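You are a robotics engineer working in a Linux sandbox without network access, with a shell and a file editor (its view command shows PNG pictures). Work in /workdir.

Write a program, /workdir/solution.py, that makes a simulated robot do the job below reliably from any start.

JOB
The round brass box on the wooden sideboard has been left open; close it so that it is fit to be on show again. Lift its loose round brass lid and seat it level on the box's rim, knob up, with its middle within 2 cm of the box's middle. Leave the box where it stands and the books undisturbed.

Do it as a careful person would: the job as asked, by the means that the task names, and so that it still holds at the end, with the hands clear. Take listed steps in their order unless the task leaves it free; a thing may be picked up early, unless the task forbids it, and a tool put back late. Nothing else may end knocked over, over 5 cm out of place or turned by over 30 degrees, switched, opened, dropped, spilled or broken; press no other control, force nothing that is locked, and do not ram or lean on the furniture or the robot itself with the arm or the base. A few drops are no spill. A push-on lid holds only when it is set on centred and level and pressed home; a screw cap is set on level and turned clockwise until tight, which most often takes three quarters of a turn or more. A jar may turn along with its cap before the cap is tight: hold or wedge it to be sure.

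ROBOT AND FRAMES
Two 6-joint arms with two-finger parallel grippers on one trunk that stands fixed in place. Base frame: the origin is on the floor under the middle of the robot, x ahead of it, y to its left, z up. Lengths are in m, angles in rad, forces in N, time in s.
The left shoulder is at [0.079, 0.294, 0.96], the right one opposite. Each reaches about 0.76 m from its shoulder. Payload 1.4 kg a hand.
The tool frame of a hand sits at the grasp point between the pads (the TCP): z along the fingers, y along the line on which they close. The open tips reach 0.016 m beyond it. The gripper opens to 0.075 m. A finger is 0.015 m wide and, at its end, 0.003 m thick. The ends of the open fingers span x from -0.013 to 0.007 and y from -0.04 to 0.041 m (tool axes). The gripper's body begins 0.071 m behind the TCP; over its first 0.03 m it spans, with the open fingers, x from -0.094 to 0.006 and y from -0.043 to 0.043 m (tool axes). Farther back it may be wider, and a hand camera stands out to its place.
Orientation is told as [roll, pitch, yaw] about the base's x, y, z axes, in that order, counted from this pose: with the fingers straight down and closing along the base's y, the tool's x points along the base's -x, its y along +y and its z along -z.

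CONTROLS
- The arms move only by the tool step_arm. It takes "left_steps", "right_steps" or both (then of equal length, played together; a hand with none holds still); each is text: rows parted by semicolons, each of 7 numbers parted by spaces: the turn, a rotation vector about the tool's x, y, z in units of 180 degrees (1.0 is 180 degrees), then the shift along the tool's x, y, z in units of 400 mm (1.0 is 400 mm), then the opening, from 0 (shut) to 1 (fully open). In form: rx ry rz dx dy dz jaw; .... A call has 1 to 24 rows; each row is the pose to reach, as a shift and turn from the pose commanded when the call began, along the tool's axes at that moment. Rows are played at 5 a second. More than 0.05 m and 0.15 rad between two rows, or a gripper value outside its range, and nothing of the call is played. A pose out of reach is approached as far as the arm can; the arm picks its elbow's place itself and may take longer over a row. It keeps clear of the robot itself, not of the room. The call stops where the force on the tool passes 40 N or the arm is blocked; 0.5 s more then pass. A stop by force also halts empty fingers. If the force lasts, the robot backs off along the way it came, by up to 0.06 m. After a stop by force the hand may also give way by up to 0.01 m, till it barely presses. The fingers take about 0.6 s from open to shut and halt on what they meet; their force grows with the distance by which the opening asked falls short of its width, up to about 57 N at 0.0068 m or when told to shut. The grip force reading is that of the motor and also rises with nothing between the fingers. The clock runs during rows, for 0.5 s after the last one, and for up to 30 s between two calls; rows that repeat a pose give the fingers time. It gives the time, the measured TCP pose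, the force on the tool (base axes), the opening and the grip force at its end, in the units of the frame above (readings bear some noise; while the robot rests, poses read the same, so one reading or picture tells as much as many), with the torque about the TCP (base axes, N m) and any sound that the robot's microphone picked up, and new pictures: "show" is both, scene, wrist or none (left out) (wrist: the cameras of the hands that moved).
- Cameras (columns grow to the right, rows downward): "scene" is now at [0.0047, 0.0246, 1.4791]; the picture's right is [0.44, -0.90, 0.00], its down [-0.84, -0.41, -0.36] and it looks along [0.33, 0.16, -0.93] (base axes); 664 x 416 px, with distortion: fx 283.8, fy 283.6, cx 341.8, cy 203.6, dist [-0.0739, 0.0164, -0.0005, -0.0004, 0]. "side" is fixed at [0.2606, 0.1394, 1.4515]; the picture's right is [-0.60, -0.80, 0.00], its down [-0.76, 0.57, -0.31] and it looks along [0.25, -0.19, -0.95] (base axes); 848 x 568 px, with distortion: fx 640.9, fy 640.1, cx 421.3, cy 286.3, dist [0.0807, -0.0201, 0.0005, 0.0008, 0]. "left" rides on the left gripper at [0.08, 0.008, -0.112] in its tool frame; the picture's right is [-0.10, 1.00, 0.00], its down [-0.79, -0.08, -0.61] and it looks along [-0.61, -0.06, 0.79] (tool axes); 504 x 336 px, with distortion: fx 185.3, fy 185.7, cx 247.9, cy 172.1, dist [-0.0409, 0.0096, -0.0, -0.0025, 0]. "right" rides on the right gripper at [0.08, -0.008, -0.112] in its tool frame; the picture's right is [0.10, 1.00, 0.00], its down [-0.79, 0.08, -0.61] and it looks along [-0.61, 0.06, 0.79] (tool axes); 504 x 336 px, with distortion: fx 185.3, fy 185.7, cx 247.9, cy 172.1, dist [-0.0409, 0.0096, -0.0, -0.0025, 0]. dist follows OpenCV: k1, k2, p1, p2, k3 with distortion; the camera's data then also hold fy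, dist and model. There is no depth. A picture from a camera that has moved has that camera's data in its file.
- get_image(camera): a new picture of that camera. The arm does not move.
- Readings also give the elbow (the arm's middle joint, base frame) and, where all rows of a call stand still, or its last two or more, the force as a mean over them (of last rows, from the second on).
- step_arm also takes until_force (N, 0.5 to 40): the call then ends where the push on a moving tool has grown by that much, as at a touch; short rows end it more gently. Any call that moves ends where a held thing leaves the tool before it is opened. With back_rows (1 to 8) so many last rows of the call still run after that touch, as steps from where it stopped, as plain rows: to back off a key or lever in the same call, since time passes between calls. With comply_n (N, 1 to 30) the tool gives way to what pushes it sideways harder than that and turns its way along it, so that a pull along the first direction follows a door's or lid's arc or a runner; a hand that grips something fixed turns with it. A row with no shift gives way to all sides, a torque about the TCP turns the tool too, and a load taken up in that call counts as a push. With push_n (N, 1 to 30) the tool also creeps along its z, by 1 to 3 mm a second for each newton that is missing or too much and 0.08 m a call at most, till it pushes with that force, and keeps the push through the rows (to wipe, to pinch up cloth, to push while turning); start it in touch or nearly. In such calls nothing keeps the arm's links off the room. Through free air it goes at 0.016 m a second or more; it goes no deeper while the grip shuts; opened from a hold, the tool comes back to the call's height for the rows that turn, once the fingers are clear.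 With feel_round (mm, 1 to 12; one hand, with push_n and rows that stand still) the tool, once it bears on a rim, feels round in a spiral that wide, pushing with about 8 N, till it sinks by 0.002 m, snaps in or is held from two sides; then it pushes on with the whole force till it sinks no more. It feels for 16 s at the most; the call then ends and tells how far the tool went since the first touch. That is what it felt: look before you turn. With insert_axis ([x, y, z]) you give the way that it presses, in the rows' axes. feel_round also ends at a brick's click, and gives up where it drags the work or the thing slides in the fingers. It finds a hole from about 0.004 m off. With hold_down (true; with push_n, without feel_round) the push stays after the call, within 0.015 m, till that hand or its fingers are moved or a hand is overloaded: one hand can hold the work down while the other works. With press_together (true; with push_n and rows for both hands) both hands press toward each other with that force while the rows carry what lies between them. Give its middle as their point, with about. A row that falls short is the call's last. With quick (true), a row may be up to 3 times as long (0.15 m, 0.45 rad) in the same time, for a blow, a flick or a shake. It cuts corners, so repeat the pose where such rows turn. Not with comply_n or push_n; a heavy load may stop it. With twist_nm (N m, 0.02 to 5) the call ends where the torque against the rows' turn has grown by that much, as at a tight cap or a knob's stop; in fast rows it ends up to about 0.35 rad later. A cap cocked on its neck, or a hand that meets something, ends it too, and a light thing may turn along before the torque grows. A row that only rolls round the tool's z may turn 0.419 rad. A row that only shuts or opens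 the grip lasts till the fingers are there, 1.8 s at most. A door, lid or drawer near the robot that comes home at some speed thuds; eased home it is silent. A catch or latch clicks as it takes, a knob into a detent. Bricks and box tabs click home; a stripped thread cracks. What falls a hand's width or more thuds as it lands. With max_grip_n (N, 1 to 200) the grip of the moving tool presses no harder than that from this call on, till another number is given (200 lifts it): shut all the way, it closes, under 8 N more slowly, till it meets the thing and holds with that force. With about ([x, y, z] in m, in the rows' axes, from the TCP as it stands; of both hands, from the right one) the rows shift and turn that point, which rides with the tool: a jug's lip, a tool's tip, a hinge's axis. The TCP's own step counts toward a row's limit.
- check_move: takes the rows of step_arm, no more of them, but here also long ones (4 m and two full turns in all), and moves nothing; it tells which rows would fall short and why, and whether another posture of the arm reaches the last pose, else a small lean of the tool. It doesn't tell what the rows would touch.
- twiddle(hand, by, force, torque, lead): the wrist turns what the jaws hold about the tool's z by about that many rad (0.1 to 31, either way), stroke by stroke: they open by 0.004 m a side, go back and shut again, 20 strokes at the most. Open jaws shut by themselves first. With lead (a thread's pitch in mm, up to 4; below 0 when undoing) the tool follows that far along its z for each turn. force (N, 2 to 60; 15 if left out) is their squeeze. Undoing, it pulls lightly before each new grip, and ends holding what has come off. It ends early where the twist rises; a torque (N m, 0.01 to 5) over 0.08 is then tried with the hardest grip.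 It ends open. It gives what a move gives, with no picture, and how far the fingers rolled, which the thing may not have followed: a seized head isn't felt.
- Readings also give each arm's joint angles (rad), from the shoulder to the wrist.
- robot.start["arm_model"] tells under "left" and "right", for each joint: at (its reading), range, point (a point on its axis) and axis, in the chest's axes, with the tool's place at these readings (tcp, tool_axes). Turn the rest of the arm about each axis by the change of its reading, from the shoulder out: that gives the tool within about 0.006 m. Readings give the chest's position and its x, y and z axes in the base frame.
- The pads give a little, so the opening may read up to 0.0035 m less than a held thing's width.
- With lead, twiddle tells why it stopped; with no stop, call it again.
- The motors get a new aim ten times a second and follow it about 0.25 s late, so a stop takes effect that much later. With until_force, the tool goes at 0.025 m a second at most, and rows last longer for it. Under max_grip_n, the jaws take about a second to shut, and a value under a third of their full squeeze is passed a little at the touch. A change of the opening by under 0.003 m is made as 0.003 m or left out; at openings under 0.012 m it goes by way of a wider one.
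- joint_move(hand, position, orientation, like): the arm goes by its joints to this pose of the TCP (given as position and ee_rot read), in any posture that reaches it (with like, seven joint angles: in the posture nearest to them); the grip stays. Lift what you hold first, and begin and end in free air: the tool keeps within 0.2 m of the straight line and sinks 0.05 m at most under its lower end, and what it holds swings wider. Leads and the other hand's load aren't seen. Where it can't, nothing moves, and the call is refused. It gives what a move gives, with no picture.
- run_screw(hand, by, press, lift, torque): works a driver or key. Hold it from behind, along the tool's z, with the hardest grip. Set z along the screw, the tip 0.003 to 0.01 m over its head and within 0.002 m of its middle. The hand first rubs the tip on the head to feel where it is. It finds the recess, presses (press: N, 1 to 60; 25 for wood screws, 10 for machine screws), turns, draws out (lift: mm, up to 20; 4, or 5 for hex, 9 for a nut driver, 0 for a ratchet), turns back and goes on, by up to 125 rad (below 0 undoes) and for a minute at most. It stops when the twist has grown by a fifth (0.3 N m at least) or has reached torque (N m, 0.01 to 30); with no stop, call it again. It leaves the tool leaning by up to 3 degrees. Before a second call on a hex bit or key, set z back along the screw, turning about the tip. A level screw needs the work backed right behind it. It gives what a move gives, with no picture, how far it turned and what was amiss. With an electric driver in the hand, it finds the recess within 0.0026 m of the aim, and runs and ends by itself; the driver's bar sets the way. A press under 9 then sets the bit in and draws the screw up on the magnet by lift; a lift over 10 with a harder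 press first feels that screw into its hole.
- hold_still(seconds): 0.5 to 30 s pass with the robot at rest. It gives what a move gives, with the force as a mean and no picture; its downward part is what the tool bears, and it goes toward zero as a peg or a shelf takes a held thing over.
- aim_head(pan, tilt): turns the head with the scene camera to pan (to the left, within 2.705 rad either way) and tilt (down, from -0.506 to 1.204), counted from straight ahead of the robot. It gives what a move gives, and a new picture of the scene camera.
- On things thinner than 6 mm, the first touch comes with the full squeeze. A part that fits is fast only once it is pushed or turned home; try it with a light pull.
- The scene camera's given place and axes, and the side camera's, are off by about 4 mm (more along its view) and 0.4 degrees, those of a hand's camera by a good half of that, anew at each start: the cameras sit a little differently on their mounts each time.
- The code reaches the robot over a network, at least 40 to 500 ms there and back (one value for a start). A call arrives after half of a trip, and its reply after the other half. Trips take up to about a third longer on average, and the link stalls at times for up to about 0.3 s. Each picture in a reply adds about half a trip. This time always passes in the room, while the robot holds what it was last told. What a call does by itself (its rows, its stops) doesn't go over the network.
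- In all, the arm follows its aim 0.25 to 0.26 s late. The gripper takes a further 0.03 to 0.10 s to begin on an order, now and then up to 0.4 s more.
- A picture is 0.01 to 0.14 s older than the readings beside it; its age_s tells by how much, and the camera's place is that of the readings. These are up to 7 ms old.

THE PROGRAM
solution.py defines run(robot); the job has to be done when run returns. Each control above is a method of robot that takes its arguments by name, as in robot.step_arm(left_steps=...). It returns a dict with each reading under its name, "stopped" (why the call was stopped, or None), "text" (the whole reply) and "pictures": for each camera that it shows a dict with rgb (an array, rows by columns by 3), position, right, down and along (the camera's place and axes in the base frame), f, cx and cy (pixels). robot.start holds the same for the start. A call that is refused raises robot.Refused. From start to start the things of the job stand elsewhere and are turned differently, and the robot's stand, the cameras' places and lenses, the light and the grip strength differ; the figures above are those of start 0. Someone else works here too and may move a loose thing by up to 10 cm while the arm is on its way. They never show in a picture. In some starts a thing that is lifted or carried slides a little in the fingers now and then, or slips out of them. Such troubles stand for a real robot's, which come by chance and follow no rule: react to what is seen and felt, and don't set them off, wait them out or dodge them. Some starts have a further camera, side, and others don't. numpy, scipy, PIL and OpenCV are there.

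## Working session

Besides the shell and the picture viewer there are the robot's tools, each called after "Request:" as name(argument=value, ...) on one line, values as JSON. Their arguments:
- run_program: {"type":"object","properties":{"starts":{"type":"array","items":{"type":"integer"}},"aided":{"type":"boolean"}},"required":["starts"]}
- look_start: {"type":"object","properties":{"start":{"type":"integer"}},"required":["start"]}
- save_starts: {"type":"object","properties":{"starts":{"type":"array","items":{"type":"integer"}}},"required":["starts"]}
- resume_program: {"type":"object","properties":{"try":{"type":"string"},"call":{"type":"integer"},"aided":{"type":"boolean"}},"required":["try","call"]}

Start 0 reads:
time: 0.0
left_position: [0.3819, 0.189, 0.802]
left_ee_rot: [0.003, -0.005, 0.0]
left_ft_force: [-0.8, 1.6, -0.3]
left_moment: [-0.02, 0.0, 0.03]
left_grip_width: 0.0749
left_finger_force: 0.1
left_joint angles: [0.297, 0.599, 0.0, 1.78, 0.759, 1.576, 0.297]
left_elbow: [0.2211, 0.251, 1.1778]
right_position: [0.4261, -0.14, 0.7944]
right_ee_rot: [0.009, 0.0, 0.002]
right_ft_force: [-0.2, 0.1, 0.1]
right_moment: [-0.01, 0.01, -0.02]
right_grip_width: 0.0749
right_finger_force: 0.0
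right_joint angles: [0.368, 0.81, 0.0, 1.44, 0.888, 1.562, 0.368]
right_elbow: [0.2571, -0.224, 1.1421]
chest position: [0.0001, 0.0001, 0.9601]
chest axes: [[1.0, -0.0002, 0.0], [0.0002, 1.0, 0.0], [0.0, 0.0, 1.0]]
head pan, tilt: [0.452, 1.201]
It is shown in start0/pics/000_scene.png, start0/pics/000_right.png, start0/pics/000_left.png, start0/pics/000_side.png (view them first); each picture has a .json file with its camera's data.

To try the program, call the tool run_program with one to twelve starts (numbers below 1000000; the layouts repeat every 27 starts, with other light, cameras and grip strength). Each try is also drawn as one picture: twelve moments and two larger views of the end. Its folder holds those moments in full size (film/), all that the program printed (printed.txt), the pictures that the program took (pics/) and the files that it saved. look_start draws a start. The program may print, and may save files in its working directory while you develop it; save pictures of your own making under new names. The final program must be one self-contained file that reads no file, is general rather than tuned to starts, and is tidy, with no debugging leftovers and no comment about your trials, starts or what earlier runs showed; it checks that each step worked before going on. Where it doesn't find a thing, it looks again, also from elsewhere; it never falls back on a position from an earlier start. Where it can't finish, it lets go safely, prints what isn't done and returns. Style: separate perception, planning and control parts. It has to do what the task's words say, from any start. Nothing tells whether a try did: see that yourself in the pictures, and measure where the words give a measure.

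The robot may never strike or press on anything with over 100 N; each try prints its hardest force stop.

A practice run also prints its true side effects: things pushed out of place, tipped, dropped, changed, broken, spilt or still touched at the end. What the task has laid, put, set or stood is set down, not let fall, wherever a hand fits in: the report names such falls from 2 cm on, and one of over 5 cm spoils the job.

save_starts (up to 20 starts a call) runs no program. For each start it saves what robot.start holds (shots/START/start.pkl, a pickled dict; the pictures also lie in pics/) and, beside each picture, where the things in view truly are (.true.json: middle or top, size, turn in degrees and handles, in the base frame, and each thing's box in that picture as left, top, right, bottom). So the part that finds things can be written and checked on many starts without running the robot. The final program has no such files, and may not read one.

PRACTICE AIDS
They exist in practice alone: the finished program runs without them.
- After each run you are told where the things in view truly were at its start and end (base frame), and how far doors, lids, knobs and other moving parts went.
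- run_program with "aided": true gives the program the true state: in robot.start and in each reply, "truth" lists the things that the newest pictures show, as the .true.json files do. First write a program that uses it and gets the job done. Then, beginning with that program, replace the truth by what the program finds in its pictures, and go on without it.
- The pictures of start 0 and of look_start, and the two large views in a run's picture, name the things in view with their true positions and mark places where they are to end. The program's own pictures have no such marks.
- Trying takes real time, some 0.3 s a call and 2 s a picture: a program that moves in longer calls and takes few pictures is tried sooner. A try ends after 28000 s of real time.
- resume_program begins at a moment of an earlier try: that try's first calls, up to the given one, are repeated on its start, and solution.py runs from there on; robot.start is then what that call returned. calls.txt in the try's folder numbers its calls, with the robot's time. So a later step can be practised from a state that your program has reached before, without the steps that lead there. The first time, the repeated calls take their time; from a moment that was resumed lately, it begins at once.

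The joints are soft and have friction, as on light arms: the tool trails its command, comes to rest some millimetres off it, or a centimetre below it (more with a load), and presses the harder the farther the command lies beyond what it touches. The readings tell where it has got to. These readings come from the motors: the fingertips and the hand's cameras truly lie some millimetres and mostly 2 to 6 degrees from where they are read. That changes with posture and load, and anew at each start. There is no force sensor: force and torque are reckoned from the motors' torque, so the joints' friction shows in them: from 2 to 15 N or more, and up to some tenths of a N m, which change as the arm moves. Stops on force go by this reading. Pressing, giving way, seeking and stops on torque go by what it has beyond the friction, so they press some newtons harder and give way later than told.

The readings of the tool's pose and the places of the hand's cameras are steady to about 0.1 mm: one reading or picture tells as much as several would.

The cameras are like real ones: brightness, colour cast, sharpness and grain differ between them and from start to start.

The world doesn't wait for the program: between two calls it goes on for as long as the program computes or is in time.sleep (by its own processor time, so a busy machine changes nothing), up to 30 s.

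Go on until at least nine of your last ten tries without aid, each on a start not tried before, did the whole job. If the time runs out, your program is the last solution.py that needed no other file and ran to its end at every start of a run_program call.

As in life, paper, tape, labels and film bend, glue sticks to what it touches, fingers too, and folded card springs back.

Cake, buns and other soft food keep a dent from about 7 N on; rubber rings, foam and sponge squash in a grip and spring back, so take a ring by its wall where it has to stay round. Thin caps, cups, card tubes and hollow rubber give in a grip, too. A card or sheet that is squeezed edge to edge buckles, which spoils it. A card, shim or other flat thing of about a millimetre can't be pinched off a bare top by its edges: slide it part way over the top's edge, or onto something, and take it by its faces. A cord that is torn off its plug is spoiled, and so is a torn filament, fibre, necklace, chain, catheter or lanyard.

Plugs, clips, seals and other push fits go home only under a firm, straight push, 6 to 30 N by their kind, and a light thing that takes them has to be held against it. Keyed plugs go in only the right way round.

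```bash
cd /workdir; ls -laR . | head -50; cat start0/pics/*.json; nproc; python3 -V; python3 -c "import cv2, scipy, numpy; print(cv2.__version__, scipy.__version__, numpy.__version__)"
```

```text
.:
total 16
drwxr-xr-x  4 agent agent 4096 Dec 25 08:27 .
drwxr-xr-x 22 root  root  4096 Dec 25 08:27 ..
drwxr-xr-x  2 agent agent 4096 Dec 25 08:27 pics
drwxr-xr-x  3 agent agent 4096 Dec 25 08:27 start0

./pics:
total 8
drwxr-xr-x 2 agent agent 4096 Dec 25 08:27 .
drwxr-xr-x 4 agent agent 4096 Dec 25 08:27 ..

./start0:
total 12
drwxr-xr-x 3 agent agent 4096 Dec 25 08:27 .
drwxr-xr-x 4 agent agent 4096 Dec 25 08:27 ..
drwxr-xr-x 2 agent agent 4096 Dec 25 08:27 pics

./start0/pics:
total 1480
drwxr-xr-x 2 agent agent   4096 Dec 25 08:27 .
drwxr-xr-x 3 agent agent   4096 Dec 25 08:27 ..
-rw-r--r-- 1 agent agent    275 Jan  1  1970 000_left.json
-rw-r--r-- 1 agent agent 227294 Jan  1  1970 000_left.png
-rw-r--r-- 1 agent agent    276 Jan  1  1970 000_right.json
-rw-r--r-- 1 agent agent 254718 Jan  1  1970 000_right.png
-rw-r--r-- 1 agent agent    277 Jan  1  1970 000_scene.json
-rw-r--r-- 1 agent agent 415740 Jan  1  1970 000_scene.png
-rw-r--r-- 1 agent agent    277 Jan  1  1970 000_side.json
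-rw-r--r-- 1 agent agent 585371 Jan  1  1970 000_side.png
{"position": [0.3017, 0.1969, 0.9136], "right": [0.0982, 0.9951, 0.0046], "down": [0.7846, -0.0803, 0.6148], "along": [0.6121, -0.0568, -0.7887], "f": 185.3, "cx": 247.9, "cy": 172.1, "fy": 185.7, "dist": [-0.0409, 0.0096, -0.0, -0.0025, 0], "model": "radial", "age_s": 0.04}{"position": [0.3467, -0.1489, 0.9059], "right": [-0.0978, 0.9952, 0.0091], "down": [0.7876, 0.0718, 0.6122], "along": [0.6085, 0.0671, -0.7908], "f": 185.3, "cx": 247.9, "cy": 172.1, "fy": 185.7, "dist": [-0.0409, 0.0096, -0.0, -0.0025, 0], "model": "radial", "age_s": 0.039}{"position": [0.0047, 0.0246, 1.4791], "right": [0.4371, -0.8994, 0.0], "down": [-0.8383, -0.4074, -0.3624], "along": [0.3259, 0.1584, -0.932], "f": 283.8, "cx": 341.8, "cy": 203.6, "fy": 283.6, "dist": [-0.0739, 0.0164, -0.0005, -0.0004, 0], "model": "radial", "age_s": 0.025}{"position": [0.2606, 0.1394, 1.4515], "right": [-0.6024, -0.7982, 0.0], "down": [-0.7596, 0.5732, -0.3074], "along": [0.2454, -0.1852, -0.9516], "f": 640.9, "cx": 421.3, "cy": 286.3, "fy": 640.1, "dist": [0.0807, -0.0201, 0.0005, 0.0008, 0], "model": "radial", "age_s": 0.073}2
Python 3.13.15
4.12.0 1.16.1 2.3.5
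```

View /workdir/start0/pics/000_scene.png

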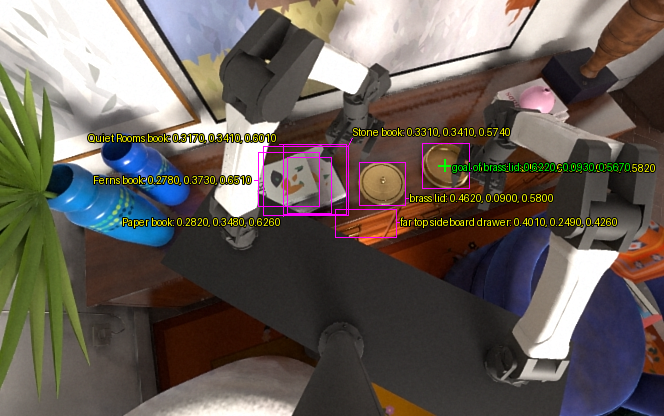

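View /workdir/start0/pics/000_side.png

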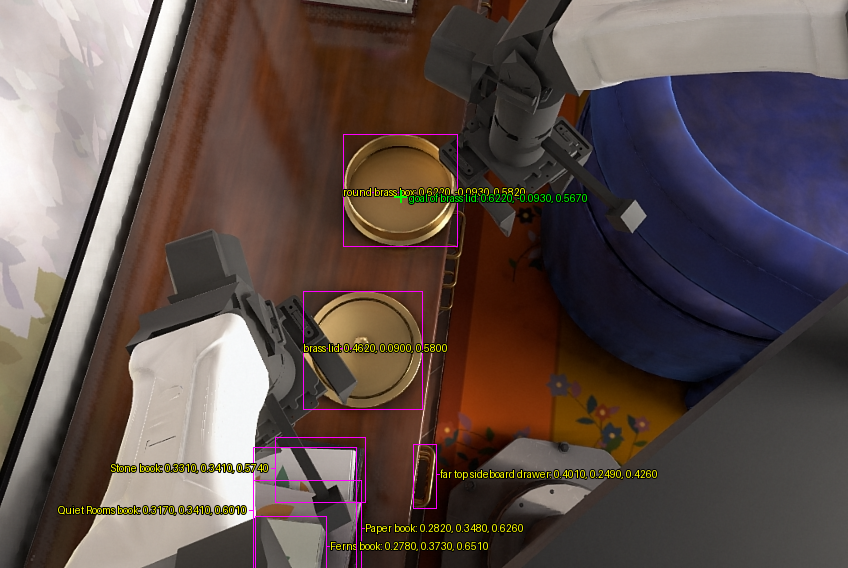

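View /workdir/start0/pics/000_left.png

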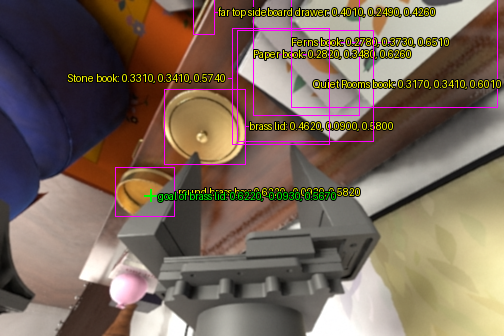

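View /workdir/start0/pics/000_right.png

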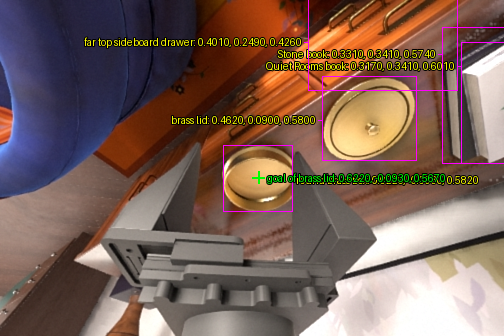

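Request:
save_starts(starts=[0,1,2,3,4,5,6,7,8,9,10,11,12,13,14,15,16,17,18,19])

```text
shots/0: start.pkl, pics/000_scene.true.json, pics/000_right.true.json, pics/000_left.true.json, pics/000_side.true.json
shots/1: start.pkl, pics/000_scene.true.json, pics/000_right.true.json, pics/000_left.true.json, pics/000_side.true.json
shots/2: start.pkl, pics/000_scene.true.json, pics/000_right.true.json, pics/000_left.true.json, pics/000_side.true.json
shots/3: start.pkl, pics/000_scene.true.json, pics/000_right.true.json, pics/000_left.true.json, pics/000_side.true.json
shots/4: start.pkl, pics/000_scene.true.json, pics/000_right.true.json, pics/000_left.true.json, pics/000_side.true.json
shots/5: start.pkl, pics/000_scene.true.json, pics/000_right.true.json, pics/000_left.true.json, pics/000_side.true.json
shots/6: start.pkl, pics/000_scene.true.json, pics/000_right.true.json, pics/000_left.true.json, pics/000_side.true.json
shots/7: start.pkl, pics/000_scene.true.json, pics/000_right.true.json, pics/000_left.true.json, pics/000_side.true.json
shots/8: start.pkl, pics/000_scene.true.json, pics/000_right.true.json, pics/000_left.true.json, pics/000_side.true.json
shots/9: start.pkl, pics/000_scene.true.json, pics/000_right.true.json, pics/000_left.true.json, pics/000_side.true.json
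shots/10: start.pkl, pics/000_scene.true.json, pics/000_right.true.json, pics/000_left.true.json, pics/000_side.true.json
shots/11: start.pkl, pics/000_scene.true.json, pics/000_right.true.json, pics/000_left.true.json, pics/000_side.true.json
shots/12: start.pkl, pics/000_scene.true.json, pics/000_right.true.json, pics/000_left.true.json, pics/000_side.true.json
shots/13: start.pkl, pics/000_scene.true.json, pics/000_right.true.json, pics/000_left.true.json, pics/000_side.true.json
shots/14: start.pkl, pics/000_scene.true.json, pics/000_right.true.json, pics/000_left.true.json, pics/000_side.true.json
shots/15: start.pkl, pics/000_scene.true.json, pics/000_right.true.json, pics/000_left.true.json, pics/000_side.true.json
shots/16: start.pkl, pics/000_scene.true.json, pics/000_right.true.json, pics/000_left.true.json, pics/000_side.true.json
shots/17: start.pkl, pics/000_scene.true.json, pics/000_right.true.json, pics/000_left.true.json, pics/000_side.true.json
shots/18: start.pkl, pics/000_scene.true.json, pics/000_right.true.json, pics/000_left.true.json, pics/000_side.true.json
shots/19: start.pkl, pics/000_scene.true.json, pics/000_right.true.json, pics/000_left.true.json, pics/000_side.true.json
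```

Request:
save_starts(starts=[20,21,22,23,24,25,26,27,28,29,30,31,32,33,34,35,36,37,38,39])

```text
shots/20: start.pkl, pics/000_scene.true.json, pics/000_right.true.json, pics/000_left.true.json, pics/000_side.true.json
shots/21: start.pkl, pics/000_scene.true.json, pics/000_right.true.json, pics/000_left.true.json, pics/000_side.true.json
shots/22: start.pkl, pics/000_scene.true.json, pics/000_right.true.json, pics/000_left.true.json, pics/000_side.true.json
shots/23: start.pkl, pics/000_scene.true.json, pics/000_right.true.json, pics/000_left.true.json, pics/000_side.true.json
shots/24: start.pkl, pics/000_scene.true.json, pics/000_right.true.json, pics/000_left.true.json, pics/000_side.true.json
shots/25: start.pkl, pics/000_scene.true.json, pics/000_right.true.json, pics/000_left.true.json, pics/000_side.true.json
shots/26: start.pkl, pics/000_scene.true.json, pics/000_right.true.json, pics/000_left.true.json, pics/000_side.true.json
shots/27: start.pkl, pics/000_scene.true.json, pics/000_right.true.json, pics/000_left.true.json, pics/000_side.true.json
shots/28: start.pkl, pics/000_scene.true.json, pics/000_right.true.json, pics/000_left.true.json, pics/000_side.true.json
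shots/29: start.pkl, pics/000_scene.true.json, pics/000_right.true.json, pics/000_left.true.json, pics/000_side.true.json
shots/30: start.pkl, pics/000_scene.true.json, pics/000_right.true.json, pics/000_left.true.json, pics/000_side.true.json
shots/31: start.pkl, pics/000_scene.true.json, pics/000_right.true.json, pics/000_left.true.json, pics/000_side.true.json
shots/32: start.pkl, pics/000_scene.true.json, pics/000_right.true.json, pics/000_left.true.json, pics/000_side.true.json
shots/33: start.pkl, pics/000_scene.true.json, pics/000_right.true.json, pics/000_left.true.json, pics/000_side.true.json
shots/34: start.pkl, pics/000_scene.true.json, pics/000_right.true.json, pics/000_left.true.json, pics/000_side.true.json
shots/35: start.pkl, pics/000_scene.true.json, pics/000_right.true.json, pics/000_left.true.json, pics/000_side.true.json
shots/36: start.pkl, pics/000_scene.true.json, pics/000_right.true.json, pics/000_left.true.json, pics/000_side.true.json
shots/37: start.pkl, pics/000_scene.true.json, pics/000_right.true.json, pics/000_left.true.json, pics/000_side.true.json
shots/38: start.pkl, pics/000_scene.true.json, pics/000_right.true.json, pics/000_left.true.json, pics/000_side.true.json
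shots/39: start.pkl, pics/000_scene.true.json, pics/000_right.true.json, pics/000_left.true.json, pics/000_side.true.json
```

```bash
cd /workdir; ls shots/0 shots/0/pics; cat shots/0/pics/000_scene.true.json; echo; python3 -c "
import pickle
s=pickle.load(open('shots/0/start.pkl','rb'))
for k,v in s.items():
    if k=='pictures':
        for c,p in v.items(): print(c,{a:(b if a!='rgb' else b.shape) for a,b in p.items()})
    else: print(repr(k),repr(v))
"
```

```text
shots/0:
pics
start.pkl

shots/0/pics:
000_left.json
000_left.png
000_left.true.json
000_right.json
000_right.png
000_right.true.json
000_scene.json
000_scene.png
000_scene.true.json
000_side.json
000_side.png
000_side.true.json
{"time_s": 0.0, "things": [{"name": "brass lid", "centre": [0.462, 0.09, 0.58], "size": [0.166, 0.166, 0.041], "yaw": 147.0, "tilt": 0, "foot_top_z": [0.56, 0.601], "box": [359, 162, 405, 205]}, {"name": "round brass box", "centre": [0.622, -0.093, 0.582], "size": [0.172, 0.168, 0.045], "yaw": 154.0, "tilt": 0, "foot_top_z": [0.56, 0.605], "box": [422, 143, 469, 188]}, {"name": "Paper book", "centre": [0.282, 0.348, 0.626], "size": [0.23, 0.17, 0.024], "yaw": -48.0, "tilt": 0, "foot_top_z": [0.614, 0.638], "box": [287, 157, 331, 213]}, {"name": "Ferns book", "centre": [0.278, 0.373, 0.651], "size": [0.2, 0.15, 0.026], "yaw": -43.0, "tilt": 0, "foot_top_z": [0.638, 0.664], "box": [258, 152, 319, 206]}, {"name": "Quiet Rooms book", "centre": [0.317, 0.341, 0.601], "size": [0.26, 0.21, 0.026], "yaw": -39.0, "tilt": 0, "foot_top_z": [0.588, 0.614], "box": [283, 144, 346, 214]}, {"name": "Stone book", "centre": [0.331, 0.341, 0.574], "size": [0.27, 0.22, 0.028], "yaw": -45.0, "tilt": 0, "foot_top_z": [0.56, 0.588], "box": [263, 146, 348, 215]}, {"name": "far top sideboard drawer", "centre":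 [0.401, 0.249, 0.426], "handles": [[0.268, 0.116, 0.466]], "moves": "slides", "axis": [-0.71, -0.71, 0.0], "now": 0.0, "shut_open": [0.0, 0.3], "box": [335, 209, 396, 237]}]}
'stopped' None
'text' 'time: 0.0\nleft_position: [0.3819, 0.189, 0.802]\nleft_ee_rot: [0.003, -0.005, 0.0]\nleft_ft_force: [-0.8, 1.6, -0.3]\nleft_moment: [-0.02, 0.0, 0.03]\nleft_grip_width: 0.0749\nleft_finger_force: 0.1\nleft_joint angles: [0.297, 0.599, 0.0, 1.78, 0.759, 1.576, 0.297]\nleft_elbow: [0.2211, 0.251, 1.1778]\nright_position: [0.4261, -0.14, 0.7944]\nright_ee_rot: [0.009, 0.0, 0.002]\nright_ft_force: [-0.2, 0.1, 0.1]\nright_moment: [-0.01, 0.01, -0.02]\nright_grip_width: 0.0749\nright_finger_force: 0.0\nright_joint angles: [0.368, 0.81, 0.0, 1.44, 0.888, 1.562, 0.368]\nright_elbow: [0.2571, -0.224, 1.1421]\nchest position: [0.0001, 0.0001, 0.9601]\nchest axes: [[1.0, -0.0002, 0.0], [0.0002, 1.0, 0.0], [0.0, 0.0, 1.0]]\nhead pan, tilt: [0.452, 1.201]'
'time' 0.0
'left_position' [0.3819, 0.189, 0.802]
'left_ee_rot' [0.003, -0.005, 0.0]
'left_ft_force' [-0.8, 1.6, -0.3]
'left_moment' [-0.02, 0.0, 0.03]
'left_grip_width' 0.0749
'left_finger_force' 0.1
'left_joint angles' [0.297, 0.599, 0.0, 1.78, 0.759, 1.576, 0.297]
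'left_elbow' [0.2211, 0.251, 1.1778]
'right_position' [0.4261, -0.14, 0.7944]
'right_ee_rot' [0.009, 0.0, 0.002]
'right_ft_force' [-0.2, 0.1, 0.1]
'right_moment' [-0.01, 0.01, -0.02]
'right_grip_width' 0.0749
'right_finger_force' 0.0
'right_joint angles' [0.368, 0.81, 0.0, 1.44, 0.888, 1.562, 0.368]
'right_elbow' [0.2571, -0.224, 1.1421]
'chest position' [0.0001, 0.0001, 0.9601]
'chest axes' [[1.0, -0.0002, 0.0], [0.0002, 1.0, 0.0], [0.0, 0.0, 1.0]]
'head pan, tilt' [0.452, 1.201]
scene {'position': array([0.0047, 0.0246, 1.4791]), 'right': array([ 0.4371, -0.8994,  0.    ]), 'down': array([-0.8383, -0.4074, -0.3624]), 'along': array([ 0.3259,  0.1584, -0.932 ]), 'f': 283.8, 'cx': 341.8, 'cy': 203.6, 'fy': 283.6, 'dist': array([-0.0739,  0.0164, -0.0005, -0.0004,  0.    ]), 'model': 'radial', 'age_s': 0.025, 'rgb': (416, 664, 3)}
right {'position': array([ 0.3467, -0.1489,  0.9059]), 'right': array([-0.0978,  0.9952,  0.0091]), 'down': array([0.7876, 0.0718, 0.6122]), 'along': array([ 0.6085,  0.0671, -0.7908]), 'f': 185.3, 'cx': 247.9, 'cy': 172.1, 'fy': 185.7, 'dist': array([-0.0409,  0.0096, -0.    , -0.0025,  0.    ]), 'model': 'radial', 'age_s': 0.039, 'rgb': (336, 504, 3)}
left {'position': array([0.3017, 0.1969, 0.9136]), 'right': array([0.0982, 0.9951, 0.0046]), 'down': array([ 0.7846, -0.0803,  0.6148]), 'along': array([ 0.6121, -0.0568, -0.7887]), 'f': 185.3, 'cx': 247.9, 'cy': 172.1, 'fy': 185.7, 'dist': array([-0.0409,  0.0096, -0.    , -0.0025,  0.    ]), 'model': 'radial', 'age_s': 0.04, 'rgb': (336, 504, 3)}
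side {'position': array([0.2606, 0.1394, 1.4515]), 'right': array([-0.6024, -0.7982,  0.    ]), 'down': array([-0.7596,  0.5732, -0.3074]), 'along': array([ 0.2454, -0.1852, -0.9516]), 'f': 640.9, 'cx': 421.3, 'cy': 286.3, 'fy': 640.1, 'dist': array([ 0.0807, -0.0201,  0.0005,  0.0008,  0.    ]), 'model': 'radial', 'age_s': 0.073, 'rgb': (568, 848, 3)}
'arm_model' {'left': {'at': [0.29706, 0.5983, 0.0, 1.78006, 0.75957, 1.57621, 0.29723], 'range': [[-2.58309, 3.01942], [-1.53589, 2.05949], [0.0, 0.0], [0.03491, 3.05433], [-1.53589, 1.53589], [0.03491, 3.10669], [-2.05949, 2.05949]], 'point': [[0.06, 0.3, -0.0409], [0.0791, 0.2941, 0.0], [0.0791, 0.2941, 0.0], [0.2213, 0.2506, 0.2181], [0.4247, 0.1883, 0.0826], [0.4627, 0.1767, 0.0087], [0.4251, 0.1884, -0.0267]], 'axis': [[0.0, 0.0, -1.0], [0.2927, 0.9562, 0.0], [0.0, 0.0, 0.0], [0.2927, 0.9562, 0.0], [0.2927, 0.9562, 0.0], [0.9562, -0.2927, 0.0037], [-0.0051, -0.0041, 1.0]], 'slides': [False, False, False, False, False, False, False], 'tcp': [0.3818, 0.189, -0.158], 'tool_axes': [[-1.0, -0.0002, -0.0051], [-0.0003, 1.0, 0.0041], [0.0051, 0.0041, -1.0]]}, 'right': {'at': [0.36896, 0.81018, 0.0, 1.43955, 0.88855, 1.56277, 0.36757], 'range': [[-2.58309, 3.01942], [-1.53589, 2.05949], [0.0, 0.0], [0.03491, 3.05433], [-1.53589, 1.53589], [0.03491, 3.10669], [-2.05949, 2.05949]], 'point': [[0.06, -0.3, -0.0409], [0.0786, -0.2928, 0.0], [0.0786, -0.2928, 0.0], [0.257, -0.2238, 0.182], [0.47, -0.1415, 0.0748], [0.5071, -0.1272, 0.0009], [0.4702, -0.1411, -0.0345]], 'axis': [[0.0, 0.0, 1.0], [-0.3606, 0.9327, 0.0], [0.0, 0.0, 0.0], [-0.3606, 0.9327, 0.0], [-0.3606, 0.9327, 0.0], [-0.9327, -0.3606, -0.0032], [0.0001, 0.0086, -1.0]], 'slides': [False, False, False, False, False, False, False], 'tcp': [0.4263, -0.14, -0.1655], 'tool_axes':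 [[-1.0, -0.0013, -0.0001], [-0.0013, 1.0, 0.0086], [0.0001, 0.0086, -1.0]]}}
```

```bash
cd /workdir; python3 -c "
import pickle,json,glob
for i in range(40):
    s=pickle.load(open(f'shots/{i}/start.pkl','rb'))
    T={}
    for f in glob.glob(f'shots/{i}/pics/*.true.json'):
        for t in json.load(open(f))['things']: T[t['name']]=t
    l=T.get('brass lid');b=T.get('round brass box')
    print(i,list(s['pictures']),'L',s['left_position'],'R',s['right_position'],s['head pan, tilt'],s['chest position'])
    print('    lid',l['centre'],l['size'],l['tilt'],l['foot_top_z'],'box',b['centre'],b['size'],b['foot_top_z'], [ (n[:5],t['centre']) for n,t in T.items() if 'Stone' in n], [n for n in T if 'book' not in n and 'brass' not in n])
"
python3 -c "
import cv2,numpy as np
for k in range(3):
    ims=[cv2.imread(f'/workdir/shots/{i}/pics/000_scene.png') for i in range(9*k,9*k+9)]
    ims=[cv2.putText(cv2.resize(im,(664,416)),str(9*k+j),(10,30),0,1,(0,255,0),2) for j,im in enumerate(ims)]
    cv2.imwrite(f'/workdir/m{k}.png',np.vstack([np.hstack(ims[r*3:r*3+3]) for r in range(3)]))
"
```

```text
0 ['scene', 'right', 'left', 'side'] L [0.3819, 0.189, 0.802] R [0.4261, -0.14, 0.7944] [0.452, 1.201] [0.0001, 0.0001, 0.9601]
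    lid [0.462, 0.09, 0.58] [0.166, 0.166, 0.041] 0 [0.56, 0.601] box [0.622, -0.093, 0.582] [0.172, 0.168, 0.045] [0.56, 0.605] [('Stone', [0.331, 0.341, 0.574])] ['far top sideboard drawer']
1 ['scene', 'right', 'left', 'side'] L [0.3616, 0.3658, 0.8323] R [0.329, -0.0367, 0.7788] [0.18, 0.944] [0.0, 0.0, 0.9599]
    lid [0.419, 0.264, 0.58] [0.166, 0.166, 0.041] 0 [0.56, 0.601] box [0.652, 0.124, 0.582] [0.172, 0.168, 0.045] [0.56, 0.605] [('Stone', [0.24, 0.431, 0.574])] ['far top sideboard drawer']
2 ['scene', 'right', 'left', 'side'] L [0.3254, 0.2254, 0.8196] R [0.3801, -0.1033, 0.8637] [0.131, 1.201] [-0.0001, -0.0001, 0.96]
    lid [0.47, 0.166, 0.58] [0.166, 0.166, 0.041] 0 [0.56, 0.601] box [0.694, -0.035, 0.582] [0.172, 0.168, 0.045] [0.56, 0.605] [('Stone', [0.318, 0.354, 0.574])] ['far top sideboard drawer']
3 ['scene', 'right', 'left', 'side'] L [0.4093, 0.2655, 0.8649] R [0.4118, -0.128, 0.7887] [-0.12, 1.161] [-0.0001, 0.0001, 0.9601]
    lid [0.505, 0.131, 0.58] [0.166, 0.166, 0.041] 0 [0.56, 0.601] box [0.643, 0.002, 0.582] [0.172, 0.168, 0.045] [0.56, 0.605] [('Stone', [0.353, 0.319, 0.574])] ['far top sideboard drawer']
4 ['scene', 'right', 'left', 'side'] L [0.4539, 0.2534, 0.7884] R [0.3285, -0.0551, 0.8284] [0.168, 1.164] [0.0001, 0.0001, 0.9601]
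    lid [0.496, 0.189, 0.58] [0.166, 0.166, 0.041] 0 [0.56, 0.601] box [0.608, -0.027, 0.582] [0.172, 0.168, 0.045] [0.56, 0.605] [('Stone', [0.28, 0.392, 0.574])] ['far top sideboard drawer']
5 ['scene', 'right', 'left', 'side'] L [0.2993, 0.5539, 0.8739] R [0.3714, -0.1354, 0.8188] [0.428, 0.988] [-0.0001, 0.0001, 0.96]
    lid [0.591, 0.195, 0.58] [0.166, 0.166, 0.041] 0 [0.56, 0.601] box [0.651, -0.05, 0.582] [0.172, 0.168, 0.045] [0.56, 0.605] [('Stone', [0.439, 0.382, 0.574])] ['short blue vase', 'tall blue vase']
6 ['scene', 'right', 'left', 'side'] L [0.4391, 0.1889, 0.8] R [0.3778, -0.1004, 0.8684] [0.531, 0.953] [-0.0001, 0.0, 0.9599]
    lid [0.649, 0.156, 0.58] [0.166, 0.166, 0.041] 0 [0.56, 0.601] box [0.711, -0.078, 0.582] [0.172, 0.168, 0.045] [0.56, 0.605] [('Stone', [0.365, 0.378, 0.574])] ['far top sideboard drawer']
7 ['scene', 'right', 'left', 'side'] L [0.4174, 0.1643, 0.8332] R [0.376, -0.1168, 0.8689] [0.304, 0.867] [-0.0001, -0.0, 0.9599]
    lid [0.544, 0.122, 0.58] [0.166, 0.166, 0.041] 0 [0.56, 0.601] box [0.687, -0.055, 0.582] [0.172, 0.168, 0.045] [0.56, 0.605] [('Stone', [0.303, 0.317, 0.574])] ['far top sideboard drawer']
8 ['scene', 'right', 'left', 'side'] L [0.435, 0.3143, 0.876] R [0.3854, -0.0837, 0.8385] [0.524, 1.201] [0.0001, -0.0001, 0.96]
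    lid [0.523, 0.175, 0.58] [0.166, 0.166, 0.041] 0 [0.56, 0.601] box [0.682, 0.067, 0.582] [0.172, 0.168, 0.045] [0.56, 0.605] [('Stone', [0.39, 0.474, 0.574])] []
9 ['scene', 'right', 'left', 'side'] L [0.4081, 0.1819, 0.8654] R [0.4127, -0.1535, 0.8156] [0.571, 1.114] [-0.0001, 0.0001, 0.9602]
    lid [0.572, 0.148, 0.58] [0.166, 0.166, 0.041] 0 [0.56, 0.601] box [0.653, -0.114, 0.582] [0.172, 0.168, 0.045] [0.56, 0.605] [('Stone', [0.39, 0.334, 0.574])] ['far top sideboard drawer']
10 ['scene', 'right', 'left', 'side'] L [0.4065, 0.3274, 0.8145] R [0.3801, -0.0966, 0.858] [0.442, 1.093] [-0.0, -0.0002, 0.96]
    lid [0.518, 0.25, 0.58] [0.166, 0.166, 0.041] 0 [0.56, 0.601] box [0.693, 0.031, 0.582] [0.172, 0.168, 0.045] [0.56, 0.605] [('Stone', [0.281, 0.39, 0.574])] ['far top sideboard drawer']
11 ['scene', 'right', 'left', 'side'] L [0.3669, 0.2052, 0.8504] R [0.3958, -0.1453, 0.7868] [0.161, 1.033] [0.0, 0.0001, 0.9599]
    lid [0.576, 0.146, 0.58] [0.166, 0.166, 0.041] 0 [0.56, 0.601] box [0.687, -0.034, 0.582] [0.172, 0.168, 0.045] [0.56, 0.605] [('Stone', [0.398, 0.341, 0.574])] ['far top sideboard drawer']
12 ['scene', 'right', 'left', 'side'] L [0.3519, 0.2306, 0.8804] R [0.3715, -0.1356, 0.8475] [-0.192, 1.105] [-0.0001, -0.0, 0.9599]
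    lid [0.471, 0.165, 0.58] [0.166, 0.166, 0.041] 0 [0.56, 0.601] box [0.605, -0.069, 0.582] [0.172, 0.168, 0.045] [0.56, 0.605] [('Stone', [0.319, 0.353, 0.574])] []
13 ['scene', 'right', 'left', 'side'] L [0.3639, 0.1555, 0.8542] R [0.4156, -0.15, 0.8045] [0.229, 1.079] [0.0001, 0.0001, 0.96]
    lid [0.429, 0.078, 0.58] [0.166, 0.166, 0.041] 0 [0.56, 0.601] box [0.7, -0.085, 0.582] [0.172, 0.168, 0.045] [0.56, 0.605] [('Stone', [0.305, 0.319, 0.574])] ['far top sideboard drawer']
14 ['scene', 'right', 'left', 'side'] L [0.3228, 0.2256, 0.8834] R [0.3674, -0.1412, 0.7798] [-0.237, 0.977] [-0.0001, 0.0, 0.9599]
    lid [0.615, 0.214, 0.58] [0.166, 0.166, 0.041] 0 [0.56, 0.601] box [0.686, -0.047, 0.582] [0.172, 0.168, 0.045] [0.56, 0.605] [('Stone', [0.422, 0.365, 0.574])] []
15 ['scene', 'right', 'left', 'side'] L [0.3726, 0.2761, 0.8757] R [0.3289, -0.0536, 0.847] [0.047, 1.04] [-0.0002, -0.0001, 0.9599]
    lid [0.488, 0.206, 0.58] [0.166, 0.166, 0.041] 0 [0.56, 0.601] box [0.569, -0.056, 0.582] [0.172, 0.168, 0.045] [0.56, 0.605] [('Stone', [0.284, 0.388, 0.574])] ['far top sideboard drawer']
16 ['scene', 'right', 'left', 'side'] L [0.3517, 0.1819, 0.8721] R [0.3705, -0.1359, 0.8607] [0.007, 0.909] [0.0001, -0.0001, 0.9599]
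    lid [0.54, 0.105, 0.58] [0.166, 0.166, 0.041] 0 [0.56, 0.601] box [0.67, -0.102, 0.582] [0.172, 0.168, 0.045] [0.56, 0.605] [('Stone', [0.412, 0.355, 0.574])] []
17 ['scene', 'right', 'left', 'side'] L [0.2841, 0.5694, 0.8177] R [0.38, -0.1044, 0.8322] [0.005, 1.201] [-0.0001, 0.0001, 0.96]
    lid [0.576, 0.235, 0.58] [0.166, 0.166, 0.041] 0 [0.56, 0.601] box [0.598, -0.024, 0.582] [0.172, 0.168, 0.045] [0.56, 0.605] [('Stone', [0.384, 0.398, 0.574])] ['short blue vase', 'tall blue vase']
18 ['scene', 'right', 'left', 'side'] L [0.3709, 0.1388, 0.7925] R [0.4224, -0.1508, 0.8394] [0.326, 1.162] [-0.0001, -0.0001, 0.96]
    lid [0.525, 0.112, 0.58] [0.166, 0.166, 0.041] 0 [0.56, 0.601] box [0.652, -0.072, 0.582] [0.172, 0.168, 0.045] [0.56, 0.605] [('Stone', [0.373, 0.299, 0.574])] ['far top sideboard drawer']
19 ['scene', 'right', 'left', 'side'] L [0.3207, 0.5389, 0.8329] R [0.3551, -0.1727, 0.8449] [0.152, 1.035] [-0.0, -0.0, 0.96]
    lid [0.728, 0.176, 0.58] [0.166, 0.166, 0.041] 0 [0.56, 0.601] box [0.658, -0.116, 0.582] [0.172, 0.168, 0.045] [0.56, 0.605] [('Stone', [0.463, 0.335, 0.574])] ['short blue vase', 'tall blue vase']
20 ['scene', 'right', 'left', 'side'] L [0.3481, 0.2462, 0.8767] R [0.3266, -0.0632, 0.8651] [0.644, 1.108] [0.0001, -0.0003, 0.9598]
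    lid [0.416, 0.213, 0.58] [0.166, 0.166, 0.041] 0 [0.56, 0.601] box [0.587, 0.086, 0.582] [0.172, 0.168, 0.045] [0.56, 0.605] [('Stone', [0.235, 0.437, 0.574])] []
21 ['scene', 'right', 'left', 'side'] L [0.3417, 0.2801, 0.8055] R [0.3878, -0.0735, 0.7824] [-0.202, 1.094] [0.0, 0.0001, 0.9599]
    lid [0.361, 0.205, 0.58] [0.166, 0.166, 0.041] 0 [0.56, 0.601] box [0.572, 0.006, 0.582] [0.172, 0.168, 0.045] [0.56, 0.605] [('Stone', [0.233, 0.438, 0.574])] ['far top sideboard drawer', 'near top sideboard drawer']
22 ['scene', 'right', 'left', 'side'] L [0.3625, 0.2437, 0.8622] R [0.3287, -0.049, 0.8785] [0.513, 1.11] [0.0002, -0.0001, 0.96]
    lid [0.507, 0.266, 0.58] [0.166, 0.166, 0.041] 0 [0.56, 0.601] box [0.584, 0.041, 0.582] [0.172, 0.168, 0.045] [0.56, 0.605] [('Stone', [0.271, 0.401, 0.574])] ['far top sideboard drawer']
23 ['scene', 'right', 'left', 'side'] L [0.3888, 0.2101, 0.8028] R [0.3763, -0.116, 0.8867] [0.021, 1.124] [-0.0001, 0.0, 0.9601]
    lid [0.602, 0.104, 0.58] [0.166, 0.166, 0.041] 0 [0.56, 0.601] box [0.709, -0.081, 0.582] [0.172, 0.168, 0.045] [0.56, 0.605] [('Stone', [0.371, 0.3, 0.574])] ['far top sideboard drawer']
24 ['scene', 'right', 'left', 'side'] L [0.3011, 0.3361, 0.833] R [0.3302, -0.0059, 0.8121] [0.506, 1.136] [0.0, -0.0001, 0.9599]
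    lid [0.433, 0.348, 0.58] [0.166, 0.166, 0.041] 0 [0.56, 0.601] box [0.537, 0.12, 0.582] [0.172, 0.168, 0.045] [0.56, 0.605] [('Stone', [0.206, 0.465, 0.574])] ['far top sideboard drawer']
25 ['scene', 'right', 'left', 'side'] L [0.4004, 0.1749, 0.7811] R [0.3728, -0.13, 0.8851] [-0.18, 0.993] [-0.0002, -0.0, 0.9598]
    lid [0.556, 0.154, 0.58] [0.166, 0.166, 0.041] 0 [0.56, 0.601] box [0.709, -0.029, 0.582] [0.172, 0.168, 0.045] [0.56, 0.605] [('Stone', [0.398, 0.412, 0.574])] ['far top sideboard drawer']
26 ['scene', 'right', 'left', 'side'] L [0.4264, 0.2629, 0.8482] R [0.3817, -0.0972, 0.8849] [0.246, 1.103] [-0.0003, -0.0, 0.96]
    lid [0.554, 0.232, 0.58] [0.166, 0.166, 0.041] 0 [0.56, 0.601] box [0.626, -0.02, 0.582] [0.172, 0.168, 0.045] [0.56, 0.605] [('Stone', [0.307, 0.365, 0.574])] ['far top sideboard drawer']
27 ['scene', 'right', 'left', 'side'] L [0.4047, 0.1413, 0.8551] R [0.3723, -0.1295, 0.8575] [0.175, 1.201] [0.0001, 0.0, 0.9598]
    lid [0.462, 0.09, 0.58] [0.166, 0.166, 0.041] 0 [0.56, 0.601] box [0.622, -0.093, 0.582] [0.172, 0.168, 0.045] [0.56, 0.605] [('Stone', [0.331, 0.341, 0.574])] ['far top sideboard drawer']
28 ['scene', 'right', 'left', 'side'] L [0.3802, 0.3673, 0.8459] R [0.3285, -0.0403, 0.8742] [0.372, 0.972] [-0.0, -0.0001, 0.9602]
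    lid [0.419, 0.264, 0.58] [0.166, 0.166, 0.041] 0 [0.56, 0.601] box [0.652, 0.124, 0.582] [0.172, 0.168, 0.045] [0.56, 0.605] [('Stone', [0.24, 0.431, 0.574])] ['far top sideboard drawer']
29 ['scene', 'right', 'left', 'side'] L [0.3544, 0.2408, 0.8074] R [0.3826, -0.0939, 0.8697] [0.436, 1.199] [-0.0002, -0.0, 0.9601]
    lid [0.47, 0.166, 0.58] [0.166, 0.166, 0.041] 0 [0.56, 0.601] box [0.694, -0.035, 0.582] [0.172, 0.168, 0.045] [0.56, 0.605] [('Stone', [0.318, 0.354, 0.574])] ['far top sideboard drawer']
30 ['scene', 'right', 'left', 'side'] L [0.3471, 0.1862, 0.8741] R [0.3878, -0.0797, 0.8457] [0.206, 1.063] [0.0001, 0.0001, 0.9599]
    lid [0.505, 0.132, 0.58] [0.166, 0.166, 0.041] 0 [0.56, 0.601] box [0.643, 0.002, 0.582] [0.172, 0.168, 0.045] [0.56, 0.605] [('Stone', [0.353, 0.319, 0.574])] []
31 ['scene', 'right', 'left', 'side'] L [0.3618, 0.2434, 0.8734] R [0.3861, -0.0791, 0.817] [-0.255, 1.133] [-0.0001, -0.0001, 0.9599]
    lid [0.496, 0.19, 0.58] [0.166, 0.166, 0.041] 0 [0.56, 0.601] box [0.608, -0.027, 0.582] [0.172, 0.168, 0.045] [0.56, 0.605] [('Stone', [0.28, 0.392, 0.574])] ['far top sideboard drawer']
32 ['scene', 'right', 'left', 'side'] L [0.3944, 0.2088, 0.8694] R [0.3683, -0.1431, 0.8631] [0.009, 1.169] [0.0001, -0.0, 0.9599]
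    lid [0.591, 0.195, 0.58] [0.166, 0.166, 0.041] 0 [0.56, 0.601] box [0.651, -0.05, 0.582] [0.172, 0.168, 0.045] [0.56, 0.605] [('Stone', [0.439, 0.382, 0.574])] ['far top sideboard drawer']
33 ['scene', 'right', 'left', 'side'] L [0.4291, 0.1848, 0.8309] R [0.3639, -0.1506, 0.8683] [-0.152, 0.822] [-0.0, -0.0, 0.9598]
    lid [0.649, 0.155, 0.58] [0.166, 0.166, 0.041] 0 [0.56, 0.601] box [0.711, -0.078, 0.582] [0.172, 0.168, 0.045] [0.56, 0.605] [('Stone', [0.365, 0.378, 0.574])] ['far top sideboard drawer']
34 ['scene', 'right', 'left', 'side'] L [0.4221, 0.1981, 0.8338] R [0.3715, -0.1308, 0.8652] [0.195, 1.096] [-0.0, -0.0001, 0.9599]
    lid [0.544, 0.122, 0.58] [0.166, 0.166, 0.041] 0 [0.56, 0.601] box [0.687, -0.055, 0.582] [0.172, 0.168, 0.045] [0.56, 0.605] [('Stone', [0.303, 0.317, 0.574])] ['far top sideboard drawer']
35 ['scene', 'right', 'left', 'side'] L [0.423, 0.3022, 0.8567] R [0.3308, -0.0377, 0.8372] [-0.115, 1.061] [0.0001, 0.0, 0.9599]
    lid [0.523, 0.175, 0.58] [0.166, 0.166, 0.041] 0 [0.56, 0.601] box [0.682, 0.067, 0.582] [0.172, 0.168, 0.045] [0.56, 0.605] [('Stone', [0.39, 0.474, 0.574])] ['far top sideboard drawer']
36 ['scene', 'right', 'left', 'side'] L [0.35, 0.177, 0.8546] R [0.3771, -0.115, 0.8631] [-0.002, 0.831] [-0.0001, -0.0, 0.96]
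    lid [0.572, 0.148, 0.58] [0.166, 0.166, 0.041] 0 [0.56, 0.601] box [0.653, -0.114, 0.582] [0.172, 0.168, 0.045] [0.56, 0.605] [('Stone', [0.39, 0.334, 0.574])] ['far top sideboard drawer']
37 ['scene', 'right', 'left', 'side'] L [0.4397, 0.315, 0.8748] R [0.3278, -0.0454, 0.8125] [0.098, 1.028] [-0.0001, -0.0, 0.96]
    lid [0.518, 0.249, 0.58] [0.166, 0.166, 0.041] 0 [0.56, 0.601] box [0.693, 0.031, 0.582] [0.172, 0.168, 0.045] [0.56, 0.605] [('Stone', [0.282, 0.39, 0.574])] []
38 ['scene', 'right', 'left', 'side'] L [0.3595, 0.2175, 0.7887] R [0.3624, -0.158, 0.8767] [0.368, 1.054] [0.0002, 0.0, 0.9601]
    lid [0.576, 0.146, 0.58] [0.166, 0.166, 0.041] 0 [0.56, 0.601] box [0.687, -0.034, 0.582] [0.172, 0.168, 0.045] [0.56, 0.605] [('Stone', [0.398, 0.341, 0.574])] ['far top sideboard drawer']
39 ['scene', 'right', 'left', 'side'] L [0.4246, 0.1906, 0.8551] R [0.4197, -0.151, 0.8188] [0.382, 1.026] [0.0, 0.0, 0.96]
    lid [0.471, 0.165, 0.58] [0.166, 0.166, 0.041] 0 [0.56, 0.601] box [0.605, -0.069, 0.582] [0.172, 0.168, 0.045] [0.56, 0.605] [('Stone', [0.319, 0.353, 0.574])] ['far top sideboard drawer']
```

View /workdir/m0.png

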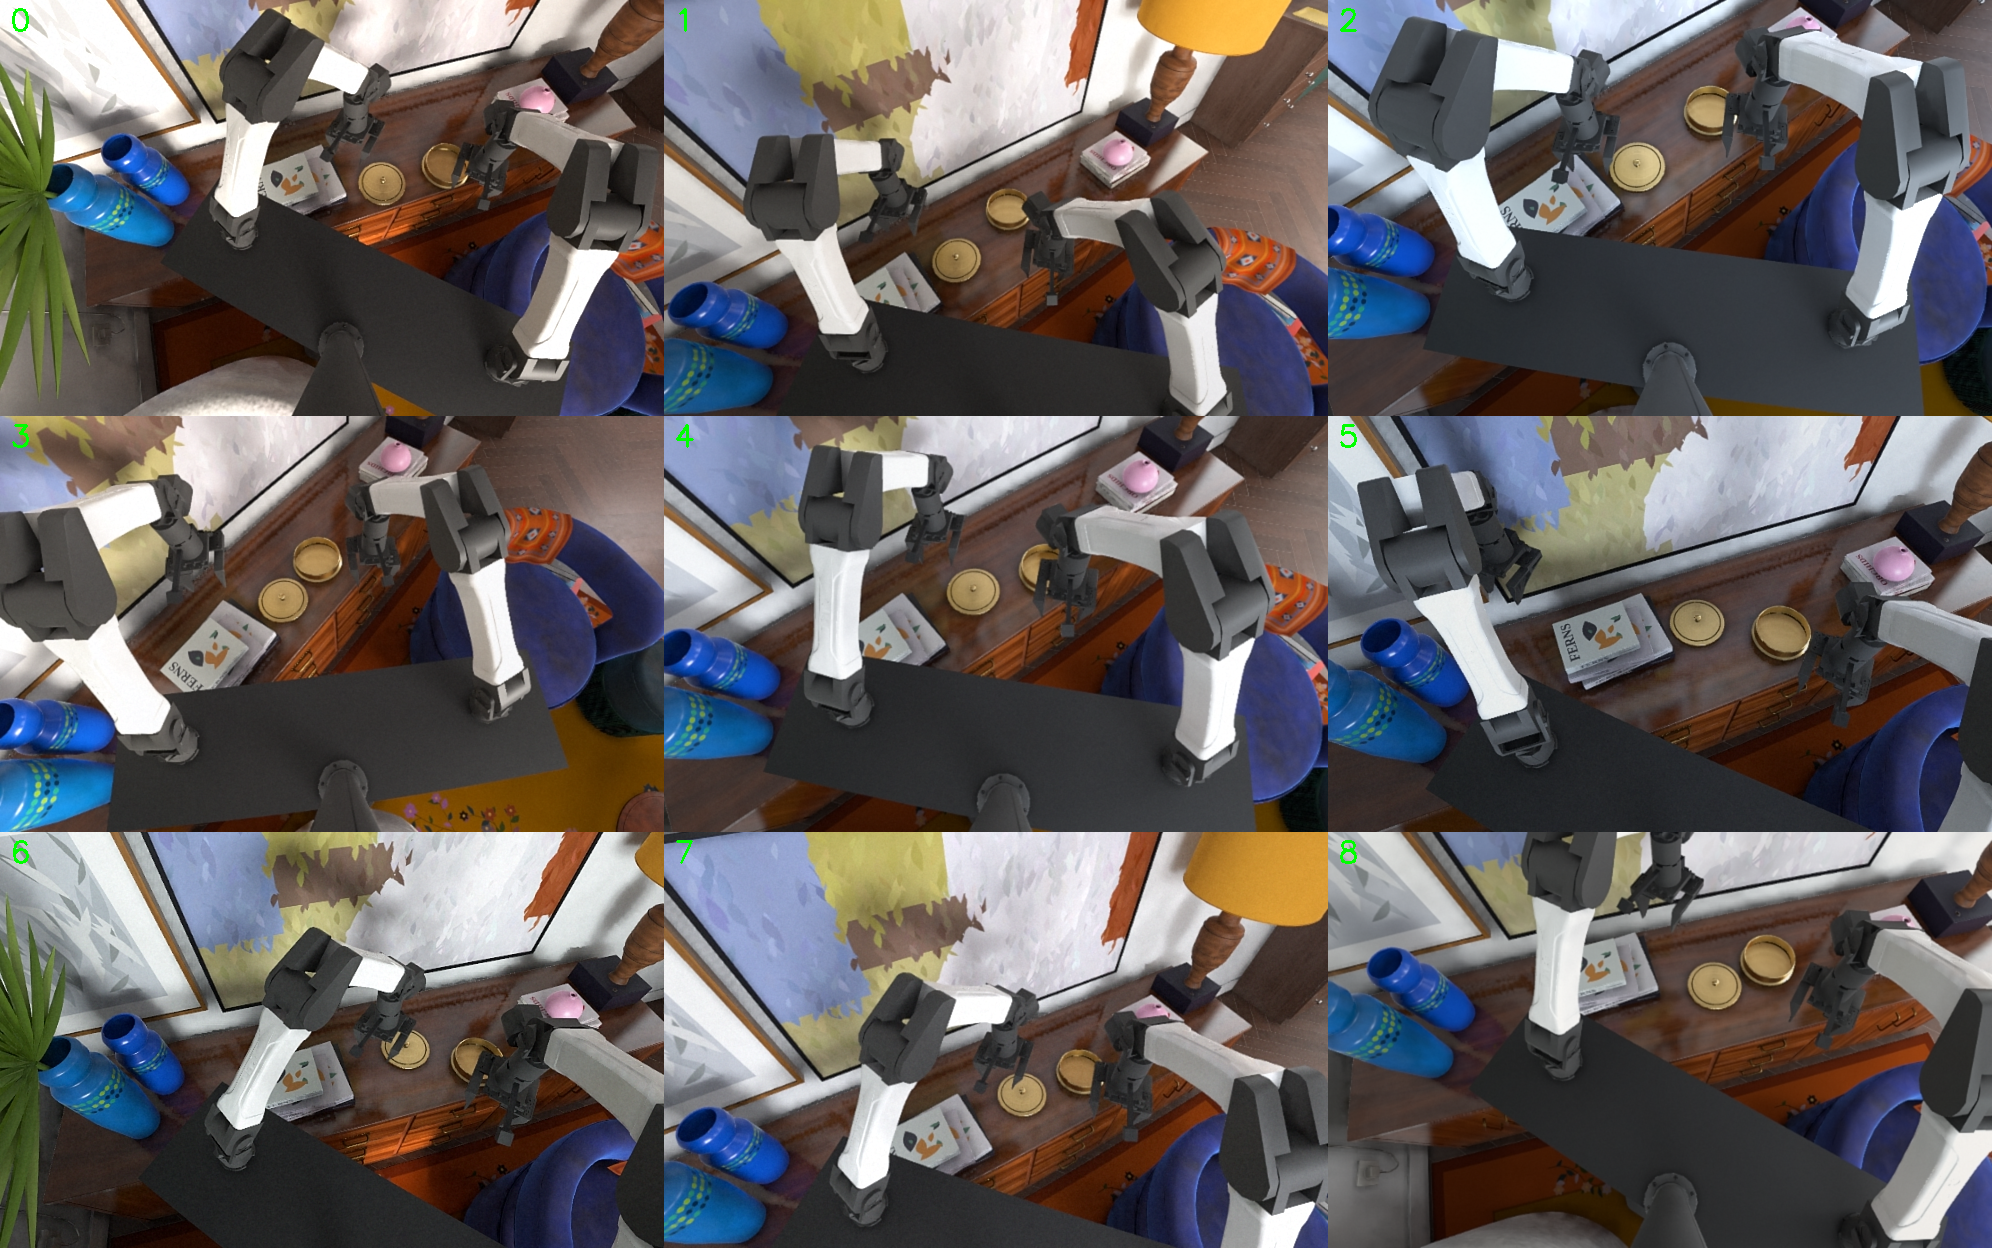

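```bash
cd /workdir; python3 -c "
import cv2,numpy as np,json
for cam in ['left','right']:
    ims=[cv2.imread(f'/workdir/shots/{i}/pics/000_{cam}.png') for i in range(12)]
    ims=[cv2.putText(cv2.resize(im,(504,336)),str(j),(10,30),0,1,(0,255,0),2) for j,im in enumerate(ims)]
    cv2.imwrite(f'/workdir/m_{cam}.png',np.vstack([np.hstack(ims[r*4:r*4+4]) for r in range(3)]))
cs=[]
for i in range(12):
    im=cv2.imread(f'shots/{i}/pics/000_side.png')
    T={t['name']:t for t in json.load(open(f'shots/{i}/pics/000_side.true.json'))['things']}
    for n in ['brass lid','round brass box']:
        if n in T:
            l,t,r,b=T[n]['box'];cx=(l+r)/2;cy=(t+b)/2;s=max(r-l,b-t)*0.62
            c=cv2.getRectSubPix(im,(int(2*s),int(2*s)),(cx,cy)); cs.append(cv2.resize(c,(330,330),interpolation=cv2.INTER_CUBIC))
while len(cs)<24: cs.append(np.zeros((330,330,3),np.uint8))
cv2.imwrite('m_side.png',np.vstack([np.hstack(cs[r*6:r*6+6]) for r in range(4)]))
"
```

```text
(no output)
```

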